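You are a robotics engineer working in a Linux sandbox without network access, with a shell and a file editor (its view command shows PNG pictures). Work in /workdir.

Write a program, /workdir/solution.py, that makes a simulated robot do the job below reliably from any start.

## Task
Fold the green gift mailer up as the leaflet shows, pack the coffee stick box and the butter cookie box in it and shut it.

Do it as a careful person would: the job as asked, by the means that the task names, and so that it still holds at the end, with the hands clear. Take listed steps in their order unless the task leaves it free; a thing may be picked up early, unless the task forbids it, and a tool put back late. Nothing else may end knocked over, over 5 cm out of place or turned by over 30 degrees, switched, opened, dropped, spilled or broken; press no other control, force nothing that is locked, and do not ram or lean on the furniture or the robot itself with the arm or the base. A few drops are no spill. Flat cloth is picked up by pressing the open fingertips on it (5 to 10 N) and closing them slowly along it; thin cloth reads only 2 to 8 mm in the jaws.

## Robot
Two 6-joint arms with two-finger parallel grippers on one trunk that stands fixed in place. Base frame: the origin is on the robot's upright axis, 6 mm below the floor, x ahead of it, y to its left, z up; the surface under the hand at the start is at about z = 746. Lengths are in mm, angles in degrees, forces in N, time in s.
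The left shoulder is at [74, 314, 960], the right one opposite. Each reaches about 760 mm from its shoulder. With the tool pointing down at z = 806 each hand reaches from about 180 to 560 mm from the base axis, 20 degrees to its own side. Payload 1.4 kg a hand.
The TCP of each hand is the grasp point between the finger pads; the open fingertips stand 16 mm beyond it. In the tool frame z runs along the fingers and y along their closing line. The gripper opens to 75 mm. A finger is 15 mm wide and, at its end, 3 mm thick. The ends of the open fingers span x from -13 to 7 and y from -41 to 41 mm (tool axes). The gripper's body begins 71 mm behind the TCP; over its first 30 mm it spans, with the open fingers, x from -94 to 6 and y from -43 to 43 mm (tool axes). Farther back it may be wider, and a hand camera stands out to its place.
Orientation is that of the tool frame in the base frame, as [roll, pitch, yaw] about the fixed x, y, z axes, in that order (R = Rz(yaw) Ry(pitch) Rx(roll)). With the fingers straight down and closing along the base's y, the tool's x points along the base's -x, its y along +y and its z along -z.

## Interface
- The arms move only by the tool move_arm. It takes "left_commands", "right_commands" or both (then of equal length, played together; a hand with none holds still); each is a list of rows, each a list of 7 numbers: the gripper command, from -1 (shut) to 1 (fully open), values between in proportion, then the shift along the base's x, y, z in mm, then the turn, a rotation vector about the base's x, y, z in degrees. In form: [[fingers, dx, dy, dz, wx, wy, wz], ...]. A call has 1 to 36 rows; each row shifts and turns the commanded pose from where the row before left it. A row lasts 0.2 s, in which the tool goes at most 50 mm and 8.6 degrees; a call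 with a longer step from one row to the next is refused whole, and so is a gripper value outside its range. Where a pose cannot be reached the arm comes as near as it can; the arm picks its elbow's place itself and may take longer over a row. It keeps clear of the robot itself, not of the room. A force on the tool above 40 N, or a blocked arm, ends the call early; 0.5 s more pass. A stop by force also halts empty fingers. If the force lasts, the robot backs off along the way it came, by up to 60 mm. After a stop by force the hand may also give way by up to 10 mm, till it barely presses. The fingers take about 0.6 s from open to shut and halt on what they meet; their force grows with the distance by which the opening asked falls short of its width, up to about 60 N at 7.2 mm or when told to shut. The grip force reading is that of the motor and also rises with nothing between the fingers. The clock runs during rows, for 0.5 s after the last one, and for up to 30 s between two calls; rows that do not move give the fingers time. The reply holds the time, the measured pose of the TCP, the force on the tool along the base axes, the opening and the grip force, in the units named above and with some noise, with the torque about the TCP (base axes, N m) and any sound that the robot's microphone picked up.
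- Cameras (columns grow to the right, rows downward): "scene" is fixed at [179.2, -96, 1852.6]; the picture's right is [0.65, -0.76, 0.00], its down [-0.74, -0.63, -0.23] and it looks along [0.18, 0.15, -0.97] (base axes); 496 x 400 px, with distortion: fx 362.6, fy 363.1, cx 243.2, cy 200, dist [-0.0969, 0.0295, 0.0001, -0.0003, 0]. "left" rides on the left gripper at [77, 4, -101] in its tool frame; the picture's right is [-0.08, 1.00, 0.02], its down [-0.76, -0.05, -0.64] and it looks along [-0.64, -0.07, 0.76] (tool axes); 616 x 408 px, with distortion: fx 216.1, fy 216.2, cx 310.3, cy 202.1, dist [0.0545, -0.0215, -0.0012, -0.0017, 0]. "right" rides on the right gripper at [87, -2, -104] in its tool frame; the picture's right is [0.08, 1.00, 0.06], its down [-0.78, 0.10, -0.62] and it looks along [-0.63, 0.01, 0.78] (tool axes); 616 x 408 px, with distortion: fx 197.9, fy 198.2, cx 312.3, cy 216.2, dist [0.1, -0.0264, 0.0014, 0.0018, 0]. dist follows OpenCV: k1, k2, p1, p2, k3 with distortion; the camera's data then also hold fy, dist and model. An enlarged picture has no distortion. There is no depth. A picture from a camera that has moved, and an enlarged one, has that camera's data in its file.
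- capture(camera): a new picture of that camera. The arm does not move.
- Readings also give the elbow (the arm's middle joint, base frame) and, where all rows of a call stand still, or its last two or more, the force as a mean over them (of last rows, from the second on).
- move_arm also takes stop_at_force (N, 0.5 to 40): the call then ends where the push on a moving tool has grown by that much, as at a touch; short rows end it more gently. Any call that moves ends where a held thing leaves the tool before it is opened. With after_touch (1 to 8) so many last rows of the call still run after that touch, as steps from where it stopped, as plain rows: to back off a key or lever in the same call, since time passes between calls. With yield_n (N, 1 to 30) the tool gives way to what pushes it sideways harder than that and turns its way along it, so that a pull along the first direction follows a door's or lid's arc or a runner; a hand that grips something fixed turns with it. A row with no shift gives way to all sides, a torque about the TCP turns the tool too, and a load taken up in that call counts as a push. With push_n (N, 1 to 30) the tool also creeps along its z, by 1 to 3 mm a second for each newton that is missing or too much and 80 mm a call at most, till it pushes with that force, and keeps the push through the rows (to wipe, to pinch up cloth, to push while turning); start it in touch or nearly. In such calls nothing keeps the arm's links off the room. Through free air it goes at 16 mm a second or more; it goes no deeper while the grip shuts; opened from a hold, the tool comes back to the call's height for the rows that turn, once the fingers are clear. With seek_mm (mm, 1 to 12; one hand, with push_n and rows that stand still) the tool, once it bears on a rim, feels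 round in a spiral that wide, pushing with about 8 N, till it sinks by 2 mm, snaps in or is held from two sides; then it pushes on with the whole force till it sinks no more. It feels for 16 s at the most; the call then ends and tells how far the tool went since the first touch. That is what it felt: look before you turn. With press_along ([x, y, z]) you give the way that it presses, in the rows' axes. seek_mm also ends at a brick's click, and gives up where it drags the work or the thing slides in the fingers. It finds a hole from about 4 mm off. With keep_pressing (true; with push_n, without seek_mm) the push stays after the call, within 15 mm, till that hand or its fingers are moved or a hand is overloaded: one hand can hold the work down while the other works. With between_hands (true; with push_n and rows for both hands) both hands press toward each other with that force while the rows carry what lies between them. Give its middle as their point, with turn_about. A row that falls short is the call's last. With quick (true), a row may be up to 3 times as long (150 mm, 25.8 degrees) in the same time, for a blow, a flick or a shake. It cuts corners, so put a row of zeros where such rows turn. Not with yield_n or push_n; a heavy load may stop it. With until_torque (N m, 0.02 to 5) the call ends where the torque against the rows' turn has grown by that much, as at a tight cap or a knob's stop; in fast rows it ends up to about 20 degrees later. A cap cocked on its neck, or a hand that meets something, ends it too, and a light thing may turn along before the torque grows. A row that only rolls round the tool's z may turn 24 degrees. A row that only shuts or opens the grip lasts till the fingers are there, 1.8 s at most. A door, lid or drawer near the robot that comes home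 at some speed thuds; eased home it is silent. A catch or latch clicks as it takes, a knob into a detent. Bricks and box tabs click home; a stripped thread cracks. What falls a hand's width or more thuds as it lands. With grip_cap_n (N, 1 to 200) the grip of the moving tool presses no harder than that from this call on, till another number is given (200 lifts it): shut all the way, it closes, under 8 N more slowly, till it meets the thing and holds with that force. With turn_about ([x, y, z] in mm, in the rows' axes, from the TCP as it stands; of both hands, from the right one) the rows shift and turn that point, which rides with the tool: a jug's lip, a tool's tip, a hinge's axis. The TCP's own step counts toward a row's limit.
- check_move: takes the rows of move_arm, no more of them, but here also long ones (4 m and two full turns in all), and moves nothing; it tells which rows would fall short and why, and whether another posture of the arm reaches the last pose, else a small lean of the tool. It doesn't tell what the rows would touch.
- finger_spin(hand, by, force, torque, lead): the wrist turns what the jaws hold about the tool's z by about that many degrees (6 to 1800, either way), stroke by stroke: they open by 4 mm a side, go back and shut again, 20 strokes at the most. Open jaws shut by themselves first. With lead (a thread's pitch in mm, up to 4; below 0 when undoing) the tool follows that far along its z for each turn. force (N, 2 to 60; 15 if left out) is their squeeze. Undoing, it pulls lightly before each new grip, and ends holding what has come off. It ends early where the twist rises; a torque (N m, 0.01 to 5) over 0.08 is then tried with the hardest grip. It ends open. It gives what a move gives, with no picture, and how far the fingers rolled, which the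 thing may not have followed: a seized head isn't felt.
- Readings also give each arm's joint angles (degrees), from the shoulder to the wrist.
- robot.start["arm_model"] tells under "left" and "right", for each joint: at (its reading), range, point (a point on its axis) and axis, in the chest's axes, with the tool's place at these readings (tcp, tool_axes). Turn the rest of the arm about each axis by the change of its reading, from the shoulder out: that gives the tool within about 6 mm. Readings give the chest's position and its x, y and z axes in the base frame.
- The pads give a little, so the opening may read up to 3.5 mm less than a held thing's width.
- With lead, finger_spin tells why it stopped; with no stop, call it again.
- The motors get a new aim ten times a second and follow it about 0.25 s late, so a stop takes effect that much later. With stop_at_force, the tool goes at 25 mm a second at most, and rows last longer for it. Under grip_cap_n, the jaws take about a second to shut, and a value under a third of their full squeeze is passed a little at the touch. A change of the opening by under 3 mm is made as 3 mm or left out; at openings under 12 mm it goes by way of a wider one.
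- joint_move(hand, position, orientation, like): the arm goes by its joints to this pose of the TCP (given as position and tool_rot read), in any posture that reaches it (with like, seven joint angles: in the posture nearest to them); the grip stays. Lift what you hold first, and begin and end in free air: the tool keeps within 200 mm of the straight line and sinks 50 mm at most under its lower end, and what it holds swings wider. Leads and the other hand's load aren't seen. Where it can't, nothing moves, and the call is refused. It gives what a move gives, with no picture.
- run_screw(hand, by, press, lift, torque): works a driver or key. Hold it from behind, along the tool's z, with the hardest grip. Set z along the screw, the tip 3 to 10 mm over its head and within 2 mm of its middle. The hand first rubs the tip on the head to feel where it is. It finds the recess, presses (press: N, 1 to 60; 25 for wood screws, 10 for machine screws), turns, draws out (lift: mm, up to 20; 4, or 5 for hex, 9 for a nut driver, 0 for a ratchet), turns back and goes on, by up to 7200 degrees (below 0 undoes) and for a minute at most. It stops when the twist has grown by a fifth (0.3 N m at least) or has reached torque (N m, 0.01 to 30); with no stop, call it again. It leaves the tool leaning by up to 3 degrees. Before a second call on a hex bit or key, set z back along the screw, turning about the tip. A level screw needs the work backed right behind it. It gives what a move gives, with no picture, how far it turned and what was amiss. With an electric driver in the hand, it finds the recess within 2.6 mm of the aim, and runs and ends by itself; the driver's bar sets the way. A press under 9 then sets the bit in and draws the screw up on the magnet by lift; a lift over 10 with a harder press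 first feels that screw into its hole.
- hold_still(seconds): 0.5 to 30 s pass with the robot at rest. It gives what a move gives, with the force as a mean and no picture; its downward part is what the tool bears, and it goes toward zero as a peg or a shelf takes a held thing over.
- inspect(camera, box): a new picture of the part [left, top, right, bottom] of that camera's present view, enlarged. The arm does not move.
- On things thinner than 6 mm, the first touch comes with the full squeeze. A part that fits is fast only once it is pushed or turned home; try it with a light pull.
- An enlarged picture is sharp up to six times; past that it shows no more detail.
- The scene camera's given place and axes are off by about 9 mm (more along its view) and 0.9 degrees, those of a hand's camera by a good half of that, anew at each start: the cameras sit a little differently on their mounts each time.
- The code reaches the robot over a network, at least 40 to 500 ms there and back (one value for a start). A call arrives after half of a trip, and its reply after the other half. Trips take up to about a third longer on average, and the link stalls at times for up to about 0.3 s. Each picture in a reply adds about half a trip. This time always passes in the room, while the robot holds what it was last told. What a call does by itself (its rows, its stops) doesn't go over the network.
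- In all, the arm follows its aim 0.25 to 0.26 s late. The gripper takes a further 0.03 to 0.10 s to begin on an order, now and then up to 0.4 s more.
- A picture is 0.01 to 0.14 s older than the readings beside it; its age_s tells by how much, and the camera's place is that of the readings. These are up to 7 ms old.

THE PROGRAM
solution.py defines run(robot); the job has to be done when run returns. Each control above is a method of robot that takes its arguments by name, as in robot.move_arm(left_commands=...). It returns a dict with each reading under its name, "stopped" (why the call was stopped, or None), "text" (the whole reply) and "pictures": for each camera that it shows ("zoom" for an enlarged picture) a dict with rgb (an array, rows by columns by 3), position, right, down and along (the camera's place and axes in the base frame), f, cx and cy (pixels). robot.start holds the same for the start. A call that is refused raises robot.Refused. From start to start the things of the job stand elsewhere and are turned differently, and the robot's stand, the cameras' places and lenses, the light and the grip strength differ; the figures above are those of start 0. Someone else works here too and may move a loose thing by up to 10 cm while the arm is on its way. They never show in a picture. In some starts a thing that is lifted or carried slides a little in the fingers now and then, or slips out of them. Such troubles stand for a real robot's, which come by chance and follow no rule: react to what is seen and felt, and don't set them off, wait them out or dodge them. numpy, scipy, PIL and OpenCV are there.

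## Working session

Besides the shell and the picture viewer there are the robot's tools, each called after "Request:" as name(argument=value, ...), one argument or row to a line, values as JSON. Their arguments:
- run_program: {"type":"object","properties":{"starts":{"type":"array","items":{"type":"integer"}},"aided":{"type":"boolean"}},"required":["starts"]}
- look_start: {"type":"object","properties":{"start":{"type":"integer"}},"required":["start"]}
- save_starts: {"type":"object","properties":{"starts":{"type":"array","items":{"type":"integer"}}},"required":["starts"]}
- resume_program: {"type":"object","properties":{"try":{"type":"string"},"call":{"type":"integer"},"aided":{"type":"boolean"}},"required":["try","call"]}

Start 0 reads:
time: 0.0
left_position: [289.0, 566.5, 957.8]
left_tool_rot: [179.2, -0.1, -179.8]
left_contact_force: [-0.5, -0.5, 0.6]
left_ft_torque: [0.02, -0.02, 0.0]
left_opening: 75.0
left_gripper_force: 0.0
left_joint angles: [-44.0, 23.9, 0.0, 80.6, 75.0, 90.6, -43.8]
left_elbow: [151.0, 388.1, 1200.8]
right_position: [284.6, -428.9, 956.7]
right_tool_rot: [-179.1, 0.1, 179.8]
right_contact_force: [0.0, 0.4, 0.0]
right_ft_torque: [-0.02, -0.01, 0.05]
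right_opening: 75.0
right_gripper_force: 0.1
right_joint angles: [-25.2, 5.5, 0.0, 104.2, 69.9, 90.8, -25.0]
right_elbow: [100.9, -319.0, 1222.8]
chest position: [-0.0, 0.1, 960.1]
chest axes: [[1.0, 0.0, 0.0], [0.0, 1.0, 0.0], [0.0, 0.0, 1.0]]
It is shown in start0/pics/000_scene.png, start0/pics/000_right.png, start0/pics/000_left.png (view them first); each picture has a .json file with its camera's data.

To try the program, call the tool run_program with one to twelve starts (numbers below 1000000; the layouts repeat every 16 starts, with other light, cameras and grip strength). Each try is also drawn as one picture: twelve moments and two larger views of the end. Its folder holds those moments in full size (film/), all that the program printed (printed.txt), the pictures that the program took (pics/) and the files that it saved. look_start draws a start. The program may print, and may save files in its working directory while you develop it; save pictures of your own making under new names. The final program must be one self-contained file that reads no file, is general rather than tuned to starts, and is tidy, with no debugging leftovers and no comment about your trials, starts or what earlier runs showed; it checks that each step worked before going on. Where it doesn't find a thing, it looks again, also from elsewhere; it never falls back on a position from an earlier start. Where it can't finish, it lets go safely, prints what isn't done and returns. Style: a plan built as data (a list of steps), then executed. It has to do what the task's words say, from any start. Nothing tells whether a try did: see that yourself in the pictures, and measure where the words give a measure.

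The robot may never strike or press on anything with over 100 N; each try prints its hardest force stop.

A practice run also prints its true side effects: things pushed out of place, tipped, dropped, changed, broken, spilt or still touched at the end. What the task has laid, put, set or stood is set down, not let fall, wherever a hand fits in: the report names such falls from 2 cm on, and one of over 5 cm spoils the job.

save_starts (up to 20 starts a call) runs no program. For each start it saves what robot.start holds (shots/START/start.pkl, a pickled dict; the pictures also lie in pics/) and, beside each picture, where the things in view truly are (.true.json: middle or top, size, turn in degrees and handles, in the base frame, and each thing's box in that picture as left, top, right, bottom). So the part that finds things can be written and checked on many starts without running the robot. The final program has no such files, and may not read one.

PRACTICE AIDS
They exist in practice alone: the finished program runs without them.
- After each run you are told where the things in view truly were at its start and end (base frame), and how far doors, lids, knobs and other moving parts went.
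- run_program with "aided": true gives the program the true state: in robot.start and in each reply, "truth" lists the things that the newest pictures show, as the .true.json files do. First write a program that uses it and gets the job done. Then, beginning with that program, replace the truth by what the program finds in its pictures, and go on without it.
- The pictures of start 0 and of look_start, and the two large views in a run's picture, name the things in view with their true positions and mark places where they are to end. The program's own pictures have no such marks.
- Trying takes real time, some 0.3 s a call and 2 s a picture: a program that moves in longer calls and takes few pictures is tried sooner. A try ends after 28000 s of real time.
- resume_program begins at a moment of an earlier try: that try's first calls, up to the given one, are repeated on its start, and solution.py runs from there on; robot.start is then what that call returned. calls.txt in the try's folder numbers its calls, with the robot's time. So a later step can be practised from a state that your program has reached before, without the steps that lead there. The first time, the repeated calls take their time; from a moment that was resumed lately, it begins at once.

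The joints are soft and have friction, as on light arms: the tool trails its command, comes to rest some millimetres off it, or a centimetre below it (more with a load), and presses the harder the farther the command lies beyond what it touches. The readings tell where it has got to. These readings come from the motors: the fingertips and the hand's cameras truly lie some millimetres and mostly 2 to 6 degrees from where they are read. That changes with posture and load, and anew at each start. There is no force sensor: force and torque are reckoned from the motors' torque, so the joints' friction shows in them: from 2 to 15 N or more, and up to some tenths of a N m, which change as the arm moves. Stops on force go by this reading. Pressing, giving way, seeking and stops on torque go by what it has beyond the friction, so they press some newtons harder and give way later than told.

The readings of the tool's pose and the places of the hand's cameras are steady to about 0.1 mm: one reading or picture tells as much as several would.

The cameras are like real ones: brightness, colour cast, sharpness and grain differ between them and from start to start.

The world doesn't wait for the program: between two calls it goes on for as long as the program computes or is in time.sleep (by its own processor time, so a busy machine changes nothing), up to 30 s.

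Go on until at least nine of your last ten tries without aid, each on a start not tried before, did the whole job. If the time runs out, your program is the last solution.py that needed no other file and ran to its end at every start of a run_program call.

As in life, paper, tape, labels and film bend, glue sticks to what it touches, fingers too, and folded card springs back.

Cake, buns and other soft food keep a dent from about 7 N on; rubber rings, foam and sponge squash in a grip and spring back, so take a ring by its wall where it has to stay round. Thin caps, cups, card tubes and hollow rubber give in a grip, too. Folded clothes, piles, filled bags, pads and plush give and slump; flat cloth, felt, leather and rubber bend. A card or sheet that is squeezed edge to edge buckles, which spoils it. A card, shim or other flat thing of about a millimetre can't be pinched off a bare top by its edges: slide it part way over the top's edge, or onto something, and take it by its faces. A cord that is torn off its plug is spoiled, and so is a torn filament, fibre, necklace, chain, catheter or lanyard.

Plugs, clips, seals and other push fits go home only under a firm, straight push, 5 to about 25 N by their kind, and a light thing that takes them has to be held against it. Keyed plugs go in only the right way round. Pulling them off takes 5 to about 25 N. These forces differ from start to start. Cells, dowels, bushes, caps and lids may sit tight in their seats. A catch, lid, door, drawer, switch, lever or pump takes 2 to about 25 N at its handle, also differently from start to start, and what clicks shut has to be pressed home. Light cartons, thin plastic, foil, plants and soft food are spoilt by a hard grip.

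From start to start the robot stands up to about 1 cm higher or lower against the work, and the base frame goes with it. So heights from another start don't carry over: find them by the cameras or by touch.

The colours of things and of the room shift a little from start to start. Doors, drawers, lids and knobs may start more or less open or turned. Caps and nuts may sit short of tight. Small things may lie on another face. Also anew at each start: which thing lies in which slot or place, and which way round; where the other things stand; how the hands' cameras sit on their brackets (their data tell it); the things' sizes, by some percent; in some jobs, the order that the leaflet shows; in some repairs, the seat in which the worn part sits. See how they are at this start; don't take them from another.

```bash
cd /workdir; ls -laR . | head -50; cat start0/pics/*.json; nproc; free -g; python3 -V
```

```text
.:
total 16
drwxr-xr-x  4 agent agent 4096 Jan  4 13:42 .
drwxr-xr-x 22 root  root  4096 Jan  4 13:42 ..
drwxr-xr-x  2 agent agent 4096 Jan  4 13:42 pics
drwxr-xr-x  3 agent agent 4096 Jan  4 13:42 start0

./pics:
total 8
drwxr-xr-x 2 agent agent 4096 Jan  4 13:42 .
drwxr-xr-x 4 agent agent 4096 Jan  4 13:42 ..

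./start0:
total 12
drwxr-xr-x 3 agent agent 4096 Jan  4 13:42 .
drwxr-xr-x 4 agent agent 4096 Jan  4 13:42 ..
drwxr-xr-x 2 agent agent 4096 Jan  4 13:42 pics

./start0/pics:
total 988
drwxr-xr-x 2 agent agent   4096 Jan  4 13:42 .
drwxr-xr-x 3 agent agent   4096 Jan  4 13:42 ..
-rw-r--r-- 1 agent agent    276 Jan  1  1970 000_left.json
-rw-r--r-- 1 agent agent 355804 Jan  1  1970 000_left.png
-rw-r--r-- 1 agent agent    274 Jan  1  1970 000_right.json
-rw-r--r-- 1 agent agent 328149 Jan  1  1970 000_right.png
-rw-r--r-- 1 agent agent    271 Jan  1  1970 000_scene.json
-rw-r--r-- 1 agent agent 299028 Jan  1  1970 000_scene.png
{"position": [211.4, 569.7, 1060.4], "right": [0.0813, 0.9967, -0.0101], "down": [0.765, -0.0558, 0.6416], "along": [0.6389, -0.0599, -0.767], "f": 216.1, "cx": 310.3, "cy": 202.1, "fy": 216.2, "dist": [0.0545, -0.0215, -0.0012, -0.0017, 0], "model": "radial", "age_s": 0.034}{"position": [198.1, -428.1, 1061.1], "right": [-0.0741, 0.9947, -0.0716], "down": [0.7751, 0.1026, 0.6235], "along": [0.6276, -0.0093, -0.7785], "f": 197.9, "cx": 312.3, "cy": 216.2, "fy": 198.2, "dist": [0.1, -0.0264, 0.0014, 0.0018, 0], "model": "radial", "age_s": 0.021}{"position": [179.2, -96.0, 1852.6], "right": [0.65, -0.76, 0.0], "down": [-0.7395, -0.6324, -0.2305], "along": [0.1752, 0.1498, -0.9731], "f": 362.6, "cx": 243.2, "cy": 200.0, "fy": 363.1, "dist": [-0.0969, 0.0295, 0.0001, -0.0003, 0], "model": "radial", "age_s": 0.028}2
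               total        used        free      shared  buff/cache   available
Mem:               3           0           3           0           0           3
Swap:              0           0           0
Python 3.13.15
```

View /workdir/start0/pics/000_scene.png

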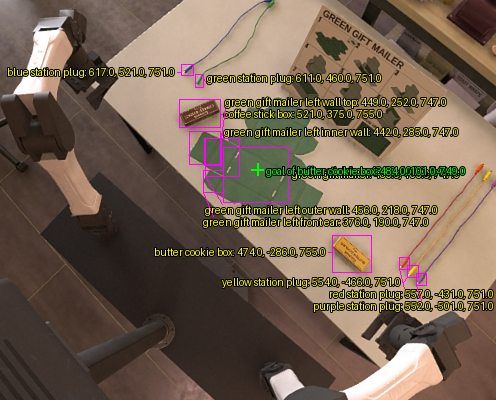

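View /workdir/start0/pics/000_right.png

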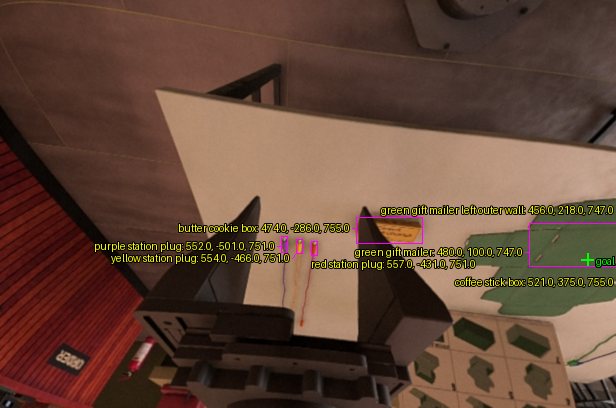

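View /workdir/start0/pics/000_left.png

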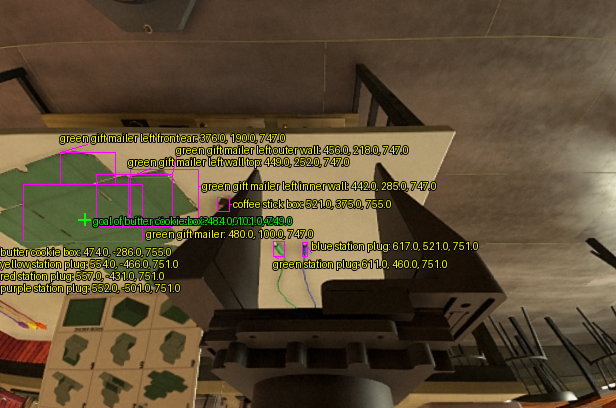

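Request:
save_starts(
  starts=[0,1,2,3,4,5,6,7,8,9,10,11,12,13,14,15],
)

```text
shots/0: start.pkl, pics/000_scene.true.json, pics/000_right.true.json, pics/000_left.true.json
shots/1: start.pkl, pics/000_scene.true.json, pics/000_right.true.json, pics/000_left.true.json
shots/2: start.pkl, pics/000_scene.true.json, pics/000_right.true.json, pics/000_left.true.json
shots/3: start.pkl, pics/000_scene.true.json, pics/000_right.true.json, pics/000_left.true.json
shots/4: start.pkl, pics/000_scene.true.json, pics/000_right.true.json, pics/000_left.true.json
shots/5: start.pkl, pics/000_scene.true.json, pics/000_right.true.json, pics/000_left.true.json
shots/6: start.pkl, pics/000_scene.true.json, pics/000_right.true.json, pics/000_left.true.json
shots/7: start.pkl, pics/000_scene.true.json, pics/000_right.true.json, pics/000_left.true.json
shots/8: start.pkl, pics/000_scene.true.json, pics/000_right.true.json, pics/000_left.true.json
shots/9: start.pkl, pics/000_scene.true.json, pics/000_right.true.json, pics/000_left.true.json
shots/10: start.pkl, pics/000_scene.true.json, pics/000_right.true.json, pics/000_left.true.json
shots/11: start.pkl, pics/000_scene.true.json, pics/000_right.true.json, pics/000_left.true.json
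shots/12: start.pkl, pics/000_scene.true.json, pics/000_right.true.json, pics/000_left.true.json
shots/13: start.pkl, pics/000_scene.true.json, pics/000_right.true.json, pics/000_left.true.json
shots/14: start.pkl, pics/000_scene.true.json, pics/000_right.true.json, pics/000_left.true.json
shots/15: start.pkl, pics/000_scene.true.json, pics/000_right.true.json, pics/000_left.true.json
```

```bash
cd /workdir; ls -R shots | head -30; cat shots/0/pics/*scene*.true.json
```

```text
shots:
0
1
10
11
12
13
14
15
2
3
4
5
6
7
8
9

shots/0:
pics
start.pkl

shots/0/pics:
000_left.json
000_left.png
000_left.true.json
000_right.json
000_right.png
000_right.true.json
000_scene.json
{"time_s": 0.0, "things": [{"name": "green gift mailer", "centre": [480.0, 100.0, 747.0], "size": [176.0, 108.0, 3.0], "yaw": -78.0, "tilt": 0, "foot_top_z": [746.0, 749.0], "box": [223, 147, 288, 202]}, {"name": "coffee stick box", "centre": [521.0, 375.0, 755.0], "size": [125.0, 46.0, 19.0], "yaw": 156.0, "tilt": 0, "foot_top_z": [746.0, 765.0], "box": [179, 99, 220, 127]}, {"name": "green gift mailer inside", "top": [484.0, 101.0, 749.0], "size": [132.0, 81.0], "yaw": -78.0}, {"name": "butter cookie box", "centre": [474.0, -286.0, 755.0], "size": [115.0, 44.0, 19.0], "yaw": 88.0, "tilt": 0, "foot_top_z": [746.0, 765.0], "box": [332, 235, 371, 272]}, {"name": "yellow station plug", "centre": [554.0, -466.0, 751.0], "size": [12.0, 12.0, 47.0], "yaw": 86.0, "tilt": 90, "foot_top_z": [743.0, 758.0], "box": [407, 265, 418, 277]}, {"name": "red station plug", "centre": [557.0, -431.0, 751.0], "size": [12.0, 12.0, 47.0], "yaw": 86.0, "tilt": 90, "foot_top_z": [743.0, 758.0], "box": [399, 257, 409, 269]}, {"name": "purple station plug", "centre": [552.0, -501.0, 751.0], "size": [12.0, 12.0, 47.0], "yaw": 86.0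, "tilt": 90, "foot_top_z": [743.0, 758.0], "box": [416, 273, 426, 285]}, {"name": "green gift mailer left inner wall", "centre": [442.0, 285.0, 747.0], "handles": [[437.0, 308.0, 747.0]], "moves": "turns", "axis": [0.98, 0.2, 0.0], "pivot": [448.0, 255.0, 747.0], "now": 0.0, "shut_open": [90.0, 0.0], "box": [189, 131, 220, 164]}, {"name": "blue station plug", "centre": [617.0, 521.0, 751.0], "size": [12.0, 12.0, 52.0], "yaw": -95.0, "tilt": 90, "foot_top_z": [743.0, 758.0], "box": [181, 64, 193, 75]}, {"name": "green station plug", "centre": [611.0, 460.0, 751.0], "size": [12.0, 12.0, 52.0], "yaw": -75.0, "tilt": 90, "foot_top_z": [745.0, 758.0], "box": [195, 74, 203, 87]}, {"name": "green gift mailer left wall top", "centre": [449.0, 252.0, 747.0], "moves": "turns", "axis": [0.98, 0.2, 0.0], "pivot": [449.0, 248.0, 747.0], "now": 0.0, "shut_open": [90.0, 0.0], "box": [204, 138, 221, 165]}, {"name": "green gift mailer left outer wall", "centre": [456.0, 218.0, 747.0], "moves": "turns", "axis": [0.98, 0.2, 0.0], "pivot": [462.0, 187.0, 747.0], "now": -0.0, "shut_open": [90.0, 0.0], "box": [205, 138, 239, 176]}, {"name": "green gift mailer left front ear", "centre": [376.0, 190.0, 747.0], "handles": [[376.0, 208.0, 747.0]], "moves": "turns", "axis": [0.98, 0.2, 0.0], "pivot": [378.0, 166.0, 747.0], "now": -0.0, "shut_open": [90.0, 0.0], "box": [203, 170, 223, 192]}]}
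```

```bash
cd /workdir; cat > show_truth.py <<'E'
import json,sys
for s in map(int,sys.argv[1:]):
    T={}
    for c in ['scene','left','right']:
        for t in json.load(open(f'shots/{s}/pics/000_{c}.true.json'))['things']:
            t.pop('box',None); T[t['name']]=t
    print('==',s)
    for n in sorted(T):
        print('  ',T[n])
E
python3 show_truth.py 0 1 2 3; python3 -c "
import pickle
d=pickle.load(open('shots/0/start.pkl','rb'))
for k,v in d.items():
    if k!='pictures': print(k,v)
for k,v in d['pictures'].items():
    print(k,{a:(b if a!='rgb' else b.shape) for a,b in v.items()})
"
python3 -c "
import pickle,numpy as np
from PIL import Image
ims=[pickle.load(open(f'shots/{s}/start.pkl','rb'))['pictures']['scene']['rgb'] for s in range(16)]
print([i.shape for i in ims])
M=Image.new('RGB',(496*4,400*4))
for i,im in enumerate(ims): M.paste(Image.fromarray(np.array(im,dtype=np.uint8)),(i%4*496,i//4*400))
M.save('pics/all.png')
"
```

```text
== 0
   {'name': 'blue station plug', 'centre': [617.0, 521.0, 751.0], 'size': [12.0, 12.0, 52.0], 'yaw': -95.0, 'tilt': 90, 'foot_top_z': [743.0, 758.0]}
   {'name': 'butter cookie box', 'centre': [474.0, -286.0, 755.0], 'size': [115.0, 44.0, 19.0], 'yaw': 88.0, 'tilt': 0, 'foot_top_z': [746.0, 765.0]}
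   {'name': 'coffee stick box', 'centre': [521.0, 375.0, 755.0], 'size': [125.0, 46.0, 19.0], 'yaw': 156.0, 'tilt': 0, 'foot_top_z': [746.0, 765.0]}
   {'name': 'green gift mailer', 'centre': [480.0, 100.0, 747.0], 'size': [176.0, 108.0, 3.0], 'yaw': -78.0, 'tilt': 0, 'foot_top_z': [746.0, 749.0]}
   {'name': 'green gift mailer inside', 'top': [484.0, 101.0, 749.0], 'size': [132.0, 81.0], 'yaw': -78.0}
   {'name': 'green gift mailer left front ear', 'centre': [376.0, 190.0, 747.0], 'handles': [[376.0, 208.0, 747.0]], 'moves': 'turns', 'axis': [0.98, 0.2, 0.0], 'pivot': [378.0, 166.0, 747.0], 'now': -0.0, 'shut_open': [90.0, 0.0]}
   {'name': 'green gift mailer left inner wall', 'centre': [442.0, 285.0, 747.0], 'handles': [[437.0, 308.0, 747.0]], 'moves': 'turns', 'axis': [0.98, 0.2, 0.0], 'pivot': [448.0, 255.0, 747.0], 'now': 0.0, 'shut_open': [90.0, 0.0]}
   {'name': 'green gift mailer left outer wall', 'centre': [456.0, 218.0, 747.0], 'moves': 'turns', 'axis': [0.98, 0.2, 0.0], 'pivot': [462.0, 187.0, 747.0], 'now': -0.0, 'shut_open': [90.0, 0.0]}
   {'name': 'green gift mailer left wall top', 'centre': [449.0, 252.0, 747.0], 'moves': 'turns', 'axis': [0.98, 0.2, 0.0], 'pivot': [449.0, 248.0, 747.0], 'now': 0.0, 'shut_open': [90.0, 0.0]}
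   {'name': 'green station plug', 'centre': [611.0, 460.0, 751.0], 'size': [12.0, 12.0, 52.0], 'yaw': -75.0, 'tilt': 90, 'foot_top_z': [745.0, 758.0]}
   {'name': 'purple station plug', 'centre': [552.0, -501.0, 751.0], 'size': [12.0, 12.0, 47.0], 'yaw': 86.0, 'tilt': 90, 'foot_top_z': [743.0, 758.0]}
   {'name': 'red station plug', 'centre': [557.0, -431.0, 751.0], 'size': [12.0, 12.0, 47.0], 'yaw': 86.0, 'tilt': 90, 'foot_top_z': [743.0, 758.0]}
   {'name': 'yellow station plug', 'centre': [554.0, -466.0, 751.0], 'size': [12.0, 12.0, 47.0], 'yaw': 86.0, 'tilt': 90, 'foot_top_z': [743.0, 758.0]}
== 1
   {'name': 'blue station plug', 'centre': [391.0, 685.0, 752.0], 'size': [12.0, 12.0, 52.0], 'yaw': -80.0, 'tilt': 90, 'foot_top_z': [745.0, 760.0]}
   {'name': 'butter cookie box', 'centre': [423.0, -135.0, 757.0], 'size': [115.0, 44.0, 19.0], 'yaw': 26.0, 'tilt': 0, 'foot_top_z': [747.0, 766.0]}
   {'name': 'coffee stick box', 'centre': [378.0, 493.0, 757.0], 'size': [125.0, 46.0, 19.0], 'yaw': -121.0, 'tilt': 0, 'foot_top_z': [747.0, 766.0]}
   {'name': 'green gift mailer', 'centre': [332.0, 165.0, 749.0], 'size': [176.0, 108.0, 3.0], 'yaw': -98.0, 'tilt': 0, 'foot_top_z': [747.0, 750.0]}
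   {'name': 'green gift mailer back wall', 'centre': [417.0, 154.0, 749.0], 'moves': 'turns', 'axis': [-0.13, -0.99, 0.0], 'pivot': [386.0, 158.0, 749.0], 'now': -0.0, 'shut_open': [90.0, 0.0]}
   {'name': 'green gift mailer front wall', 'centre': [248.0, 177.0, 749.0], 'moves': 'turns', 'axis': [0.13, 0.99, 0.0], 'pivot': [279.0, 172.0, 749.0], 'now': 0.0, 'shut_open': [90.0, 0.0]}
   {'name': 'green gift mailer inside', 'top': [336.0, 165.0, 750.0], 'size': [132.0, 81.0], 'yaw': -98.0}
   {'name': 'green gift mailer left front ear', 'centre': [263.0, 284.0, 749.0], 'handles': [[270.0, 302.0, 749.0]], 'moves': 'turns', 'axis': [0.99, -0.13, 0.0], 'pivot': [258.0, 261.0, 749.0], 'now': -0.0, 'shut_open': [90.0, 0.0]}
   {'name': 'green gift mailer left inner wall', 'centre': [357.0, 353.0, 749.0], 'handles': [[360.0, 376.0, 749.0]], 'moves': 'turns', 'axis': [0.99, -0.13, 0.0], 'pivot': [353.0, 322.0, 749.0], 'now': 0.0, 'shut_open': [90.0, 0.0]}
   {'name': 'green gift mailer lid', 'centre': [500.0, 143.0, 749.0], 'moves': 'turns', 'axis': [-0.13, -0.99, 0.0], 'pivot': [448.0, 150.0, 749.0], 'now': -0.0, 'shut_open': [90.0, 0.0]}
   {'name': 'green gift mailer right back ear', 'centre': [402.0, 46.0, 749.0], 'handles': [[395.0, 29.0, 749.0]], 'moves': 'turns', 'axis': [-0.99, 0.13, 0.0], 'pivot': [407.0, 70.0, 749.0], 'now': 0.0, 'shut_open': [90.0, 0.0]}
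   {'name': 'green gift mailer right front ear', 'centre': [235.0, 69.0, 749.0], 'handles': [[236.0, 50.0, 749.0]], 'moves': 'turns', 'axis': [-0.99, 0.13, 0.0], 'pivot': [236.0, 92.0, 749.0], 'now': -0.0, 'shut_open': [90.0, 0.0]}
   {'name': 'green gift mailer right inner wall', 'centre': [308.0, -22.0, 749.0], 'handles': [[304.0, -45.0, 749.0]], 'moves': 'turns', 'axis': [-0.99, 0.13, 0.0], 'pivot': [312.0, 9.0, 749.0], 'now': 0.0, 'shut_open': [90.0, 0.0]}
   {'name': 'green gift mailer right lid wing', 'centre': [487.0, 44.0, 749.0], 'handles': [[495.0, 20.0, 749.0]], 'moves': 'turns', 'axis': [-0.99, 0.13, 0.0], 'pivot': [489.0, 67.0, 749.0], 'now': 0.0, 'shut_open': [90.0, 0.0]}
   {'name': 'green gift mailer right outer wall', 'centre': [317.0, 46.0, 749.0], 'moves': 'turns', 'axis': [-0.99, 0.13, 0.0], 'pivot': [321.0, 78.0, 749.0], 'now': -0.0, 'shut_open': [90.0, 0.0]}
   {'name': 'green gift mailer right wall top', 'centre': [312.0, 12.0, 749.0], 'moves': 'turns', 'axis': [-0.99, 0.13, 0.0], 'pivot': [313.0, 15.0, 749.0], 'now': 0.0, 'shut_open': [90.0, 0.0]}
== 2
   {'name': 'butter cookie box', 'centre': [390.0, -252.0, 746.0], 'size': [115.0, 44.0, 19.0], 'yaw': 15.0, 'tilt': 0, 'foot_top_z': [737.0, 756.0]}
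   {'name': 'coffee stick box', 'centre': [399.0, 351.0, 746.0], 'size': [125.0, 46.0, 19.0], 'yaw': 67.0, 'tilt': 0, 'foot_top_z': [737.0, 756.0]}
   {'name': 'green gift mailer', 'centre': [324.0, 22.0, 738.0], 'size': [176.0, 108.0, 3.0], 'yaw': -109.0, 'tilt': 0, 'foot_top_z': [737.0, 740.0]}
   {'name': 'green gift mailer back wall', 'centre': [405.0, -5.0, 738.0], 'moves': 'turns', 'axis': [-0.32, -0.95, 0.0], 'pivot': [375.0, 5.0, 738.0], 'now': -0.0, 'shut_open': [90.0, 0.0]}
   {'name': 'green gift mailer front wall', 'centre': [243.0, 50.0, 738.0], 'moves': 'turns', 'axis': [0.32, 0.95, 0.0], 'pivot': [273.0, 40.0, 738.0], 'now': 0.0, 'shut_open': [90.0, 0.0]}
   {'name': 'green gift mailer inside', 'top': [327.0, 21.0, 740.0], 'size': [132.0, 81.0], 'yaw': -109.0}
   {'name': 'green gift mailer left back ear', 'centre': [438.0, 98.0, 738.0], 'handles': [[441.0, 116.0, 738.0]], 'moves': 'turns', 'axis': [0.95, -0.32, 0.0], 'pivot': [433.0, 75.0, 738.0], 'now': 0.0, 'shut_open': [90.0, 0.0]}
   {'name': 'green gift mailer left front ear', 'centre': [279.0, 152.0, 738.0], 'handles': [[289.0, 168.0, 738.0]], 'moves': 'turns', 'axis': [0.95, -0.32, 0.0], 'pivot': [270.0, 131.0, 738.0], 'now': -0.0, 'shut_open': [90.0, 0.0]}
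   {'name': 'green gift mailer left inner wall', 'centre': [385.0, 201.0, 738.0], 'handles': [[392.0, 223.0, 738.0]], 'moves': 'turns', 'axis': [0.95, -0.32, 0.0], 'pivot': [375.0, 172.0, 738.0], 'now': 0.0, 'shut_open': [90.0, 0.0]}
   {'name': 'green gift mailer left outer wall', 'centre': [363.0, 136.0, 738.0], 'moves': 'turns', 'axis': [0.95, -0.32, 0.0], 'pivot': [352.0, 106.0, 738.0], 'now': -0.0, 'shut_open': [90.0, 0.0]}
   {'name': 'green gift mailer left wall top', 'centre': [374.0, 169.0, 738.0], 'moves': 'turns', 'axis': [0.95, -0.32, 0.0], 'pivot': [373.0, 165.0, 738.0], 'now': 0.0, 'shut_open': [90.0, 0.0]}
   {'name': 'green gift mailer right front ear', 'centre': [209.0, -53.0, 738.0], 'handles': [[207.0, -72.0, 738.0]], 'moves': 'turns', 'axis': [-0.95, 0.32, 0.0], 'pivot': [215.0, -30.0, 738.0], 'now': -0.0, 'shut_open': [90.0, 0.0]}
   {'name': 'green gift mailer right outer wall', 'centre': [285.0, -91.0, 738.0], 'moves': 'turns', 'axis': [-0.95, 0.32, 0.0], 'pivot': [295.0, -61.0, 738.0], 'now': -0.0, 'shut_open': [90.0, 0.0]}
   {'name': 'purple station plug', 'centre': [409.0, -524.0, 742.0], 'size': [11.0, 11.0, 47.0], 'yaw': 83.0, 'tilt': 90, 'foot_top_z': [735.0, 750.0]}
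   {'name': 'red station plug', 'centre': [418.0, -455.0, 742.0], 'size': [11.0, 11.0, 47.0], 'yaw': 83.0, 'tilt': 90, 'foot_top_z': [735.0, 750.0]}
   {'name': 'yellow station plug', 'centre': [414.0, -490.0, 742.0], 'size': [11.0, 11.0, 47.0], 'yaw': 83.0, 'tilt': 90, 'foot_top_z': [735.0, 750.0]}
== 3
   {'name': 'blue station plug', 'centre': [489.0, 665.0, 744.0], 'size': [11.0, 11.0, 52.0], 'yaw': -83.0, 'tilt': 90, 'foot_top_z': [736.0, 751.0]}
   {'name': 'butter cookie box', 'centre': [526.0, -121.0, 748.0], 'size': [115.0, 44.0, 19.0], 'yaw': 44.0, 'tilt': 0, 'foot_top_z': [738.0, 757.0]}
   {'name': 'coffee stick box', 'centre': [462.0, 466.0, 748.0], 'size': [125.0, 46.0, 19.0], 'yaw': -170.0, 'tilt': 0, 'foot_top_z': [738.0, 757.0]}
   {'name': 'green gift mailer', 'centre': [380.0, 197.0, 740.0], 'size': [176.0, 108.0, 3.0], 'yaw': -83.0, 'tilt': 0, 'foot_top_z': [738.0, 741.0]}
   {'name': 'green gift mailer back wall', 'centre': [465.0, 207.0, 740.0], 'moves': 'turns', 'axis': [0.12, -0.99, 0.0], 'pivot': [433.0, 203.0, 740.0], 'now': -0.0, 'shut_open': [90.0, 0.0]}
   {'name': 'green gift mailer front wall', 'centre': [295.0, 187.0, 740.0], 'moves': 'turns', 'axis': [-0.12, 0.99, 0.0], 'pivot': [326.0, 190.0, 740.0], 'now': 0.0, 'shut_open': [90.0, 0.0]}
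   {'name': 'green gift mailer inside', 'top': [384.0, 197.0, 741.0], 'size': [132.0, 81.0], 'yaw': -83.0}
   {'name': 'green gift mailer left back ear', 'centre': [451.0, 314.0, 740.0], 'handles': [[445.0, 332.0, 740.0]], 'moves': 'turns', 'axis': [0.99, 0.12, 0.0], 'pivot': [456.0, 291.0, 740.0], 'now': 0.0, 'shut_open': [90.0, 0.0]}
   {'name': 'green gift mailer left front ear', 'centre': [284.0, 295.0, 740.0], 'handles': [[285.0, 313.0, 740.0]], 'moves': 'turns', 'axis': [0.99, 0.12, 0.0], 'pivot': [284.0, 271.0, 740.0], 'now': -0.0, 'shut_open': [90.0, 0.0]}
   {'name': 'green gift mailer left inner wall', 'centre': [358.0, 384.0, 740.0], 'handles': [[355.0, 408.0, 740.0]], 'moves': 'turns', 'axis': [0.99, 0.12, 0.0], 'pivot': [361.0, 354.0, 740.0], 'now': 0.0, 'shut_open': [90.0, 0.0]}
   {'name': 'green gift mailer left lid wing', 'centre': [537.0, 316.0, 740.0], 'handles': [[544.0, 340.0, 740.0]], 'moves': 'turns', 'axis': [0.99, 0.12, 0.0], 'pivot': [537.0, 293.0, 740.0], 'now': 0.0, 'shut_open': [90.0, 0.0]}
   {'name': 'green gift mailer left outer wall', 'centre': [366.0, 316.0, 740.0], 'moves': 'turns', 'axis': [0.99, 0.12, 0.0], 'pivot': [369.0, 284.0, 740.0], 'now': -0.0, 'shut_open': [90.0, 0.0]}
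   {'name': 'green gift mailer left wall top', 'centre': [362.0, 350.0, 740.0], 'moves': 'turns', 'axis': [0.99, 0.12, 0.0], 'pivot': [362.0, 347.0, 740.0], 'now': 0.0, 'shut_open': [90.0, 0.0]}
   {'name': 'green gift mailer lid', 'centre': [548.0, 217.0, 740.0], 'moves': 'turns', 'axis': [0.12, -0.99, 0.0], 'pivot': [496.0, 210.0, 740.0], 'now': -0.0, 'shut_open': [90.0, 0.0]}
   {'name': 'green station plug', 'centre': [522.0, 623.0, 744.0], 'size': [11.0, 11.0, 52.0], 'yaw': 148.0, 'tilt': 87, 'foot_top_z': [735.0, 753.0]}
   {'name': 'yellow station plug', 'centre': [611.0, -332.0, 744.0], 'size': [11.0, 11.0, 47.0], 'yaw': 97.0, 'tilt': 90, 'foot_top_z': [736.0, 751.0]}
stopped None
text time: 0.0
left_position: [289.0, 566.5, 957.8]
left_tool_rot: [179.2, -0.1, -179.8]
left_contact_force: [-0.5, -0.5, 0.6]
left_ft_torque: [0.02, -0.02, 0.0]
left_opening: 75.0
left_gripper_force: 0.0
left_joint angles: [-44.0, 23.9, 0.0, 80.6, 75.0, 90.6, -43.8]
left_elbow: [151.0, 388.1, 1200.8]
right_position: [284.6, -428.9, 956.7]
right_tool_rot: [-179.1, 0.1, 179.8]
right_contact_force: [0.0, 0.4, 0.0]
right_ft_torque: [-0.02, -0.01, 0.05]
right_opening: 75.0
right_gripper_force: 0.1
right_joint angles: [-25.2, 5.5, 0.0, 104.2, 69.9, 90.8, -25.0]
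right_elbow: [100.9, -319.0, 1222.8]
chest position: [-0.0, 0.1, 960.1]
chest axes: [[1.0, 0.0, 0.0], [0.0, 1.0, 0.0], [0.0, 0.0, 1.0]]
time 0.0
left_position [289.0, 566.5, 957.8]
left_tool_rot [179.2, -0.1, -179.8]
left_contact_force [-0.5, -0.5, 0.6]
left_ft_torque [0.02, -0.02, 0.0]
left_opening 75.0
left_gripper_force 0.0
left_joint angles [-44.0, 23.9, 0.0, 80.6, 75.0, 90.6, -43.8]
left_elbow [151.0, 388.1, 1200.8]
right_position [284.6, -428.9, 956.7]
right_tool_rot [-179.1, 0.1, 179.8]
right_contact_force [0.0, 0.4, 0.0]
right_ft_torque [-0.02, -0.01, 0.05]
right_opening 75.0
right_gripper_force 0.1
right_joint angles [-25.2, 5.5, 0.0, 104.2, 69.9, 90.8, -25.0]
right_elbow [100.9, -319.0, 1222.8]
chest position [-0.0, 0.1, 960.1]
chest axes [[1.0, 0.0, 0.0], [0.0, 1.0, 0.0], [0.0, 0.0, 1.0]]
arm_model {'left': {'at': [-44.03, 23.94, 0.0, 80.57, 74.97, 90.64, -43.84], 'range': [[-148.0, 173.0], [-88.0, 118.0], [0.0, 0.0], [2.0, 175.0], [-88.0, 88.0], [2.0, 178.0], [-118.0, 118.0]], 'point': [[60.0, 300.0, -40.9], [74.4, 313.9, 0.0], [74.4, 313.9, 0.0], [151.4, 388.3, 241.3], [332.7, 563.7, 238.0], [361.6, 591.6, 164.4], [333.2, 564.6, 128.7]], 'axis': [[0.0, 0.0, -1.0], [-0.6951, 0.7189, 0.0], [0.0, 0.0, 0.0], [-0.6951, 0.7189, 0.0], [-0.6951, 0.7189, 0.0], [0.7189, 0.695, 0.0091], [0.0012, -0.0144, 0.9999]], 'slides': [False, False, False, False, False, False, False], 'tcp': [289.0, 566.4, -2.2], 'tool_axes': [[-1.0, -0.0034, 0.0012], [-0.0034, 0.9999, 0.0144], [-0.0012, 0.0144, -0.9999]]}, 'right': {'at': [-25.24, 5.49, 0.0, 104.18, 69.91, 90.76, -25.05], 'range': [[-148.0, 173.0], [-88.0, 118.0], [0.0, 0.0], [2.0, 175.0], [-88.0, 88.0], [2.0, 178.0], [-118.0, 118.0]], 'point': [[60.0, -300.0, -40.9], [78.1, -308.5, 0.0], [78.1, -308.5, 0.0], [100.9, -319.3, 262.8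], [327.9, -426.2, 236.8], [364.1, -443.4, 163.1], [328.4, -427.0, 127.6]], 'axis': [[0.0, 0.0, 1.0], [0.4264, 0.9045, 0.0], [0.0, 0.0, 0.0], [0.4264, 0.9045, 0.0], [0.4264, 0.9045, 0.0], [-0.9045, 0.4264, -0.0075], [0.0012, -0.0151, -0.9999]], 'slides': [False, False, False, False, False, False, False], 'tcp': [284.6, -428.9, -3.5], 'tool_axes': [[-1.0, 0.0034, -0.0012], [0.0034, 0.9999, -0.0151], [0.0012, -0.0151, -0.9999]]}}
scene {'position': array([ 179.2,  -96. , 1852.6]), 'right': array([ 0.65, -0.76,  0.  ]), 'down': array([-0.7395, -0.6324, -0.2305]), 'along': array([ 0.1752,  0.1498, -0.9731]), 'f': 362.6, 'cx': 243.2, 'cy': 200.0, 'fy': 363.1, 'dist': array([-0.0969,  0.0295,  0.0001, -0.0003,  0.    ]), 'model': 'radial', 'age_s': 0.028, 'rgb': (400, 496, 3)}
right {'position': array([ 198.1, -428.1, 1061.1]), 'right': array([-0.0741,  0.9947, -0.0716]), 'down': array([0.7751, 0.1026, 0.6235]), 'along': array([ 0.6276, -0.0093, -0.7785]), 'f': 197.9, 'cx': 312.3, 'cy': 216.2, 'fy': 198.2, 'dist': array([ 0.1   , -0.0264,  0.0014,  0.0018,  0.    ]), 'model': 'radial', 'age_s': 0.021, 'rgb': (408, 616, 3)}
left {'position': array([ 211.4,  569.7, 1060.4]), 'right': array([ 0.0813,  0.9967, -0.0101]), 'down': array([ 0.765 , -0.0558,  0.6416]), 'along': array([ 0.6389, -0.0599, -0.767 ]), 'f': 216.1, 'cx': 310.3, 'cy': 202.1, 'fy': 216.2, 'dist': array([ 0.0545, -0.0215, -0.0012, -0.0017,  0.    ]), 'model': 'radial', 'age_s': 0.034, 'rgb': (408, 616, 3)}
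[(400, 496, 3), (400, 496, 3), (400, 496, 3), (400, 496, 3), (400, 496, 3), (400, 496, 3), (400, 496, 3), (400, 496, 3), (400, 496, 3), (400, 496, 3), (400, 496, 3), (400, 496, 3), (400, 496, 3), (400, 496, 3), (400, 496, 3), (400, 496, 3)]
```

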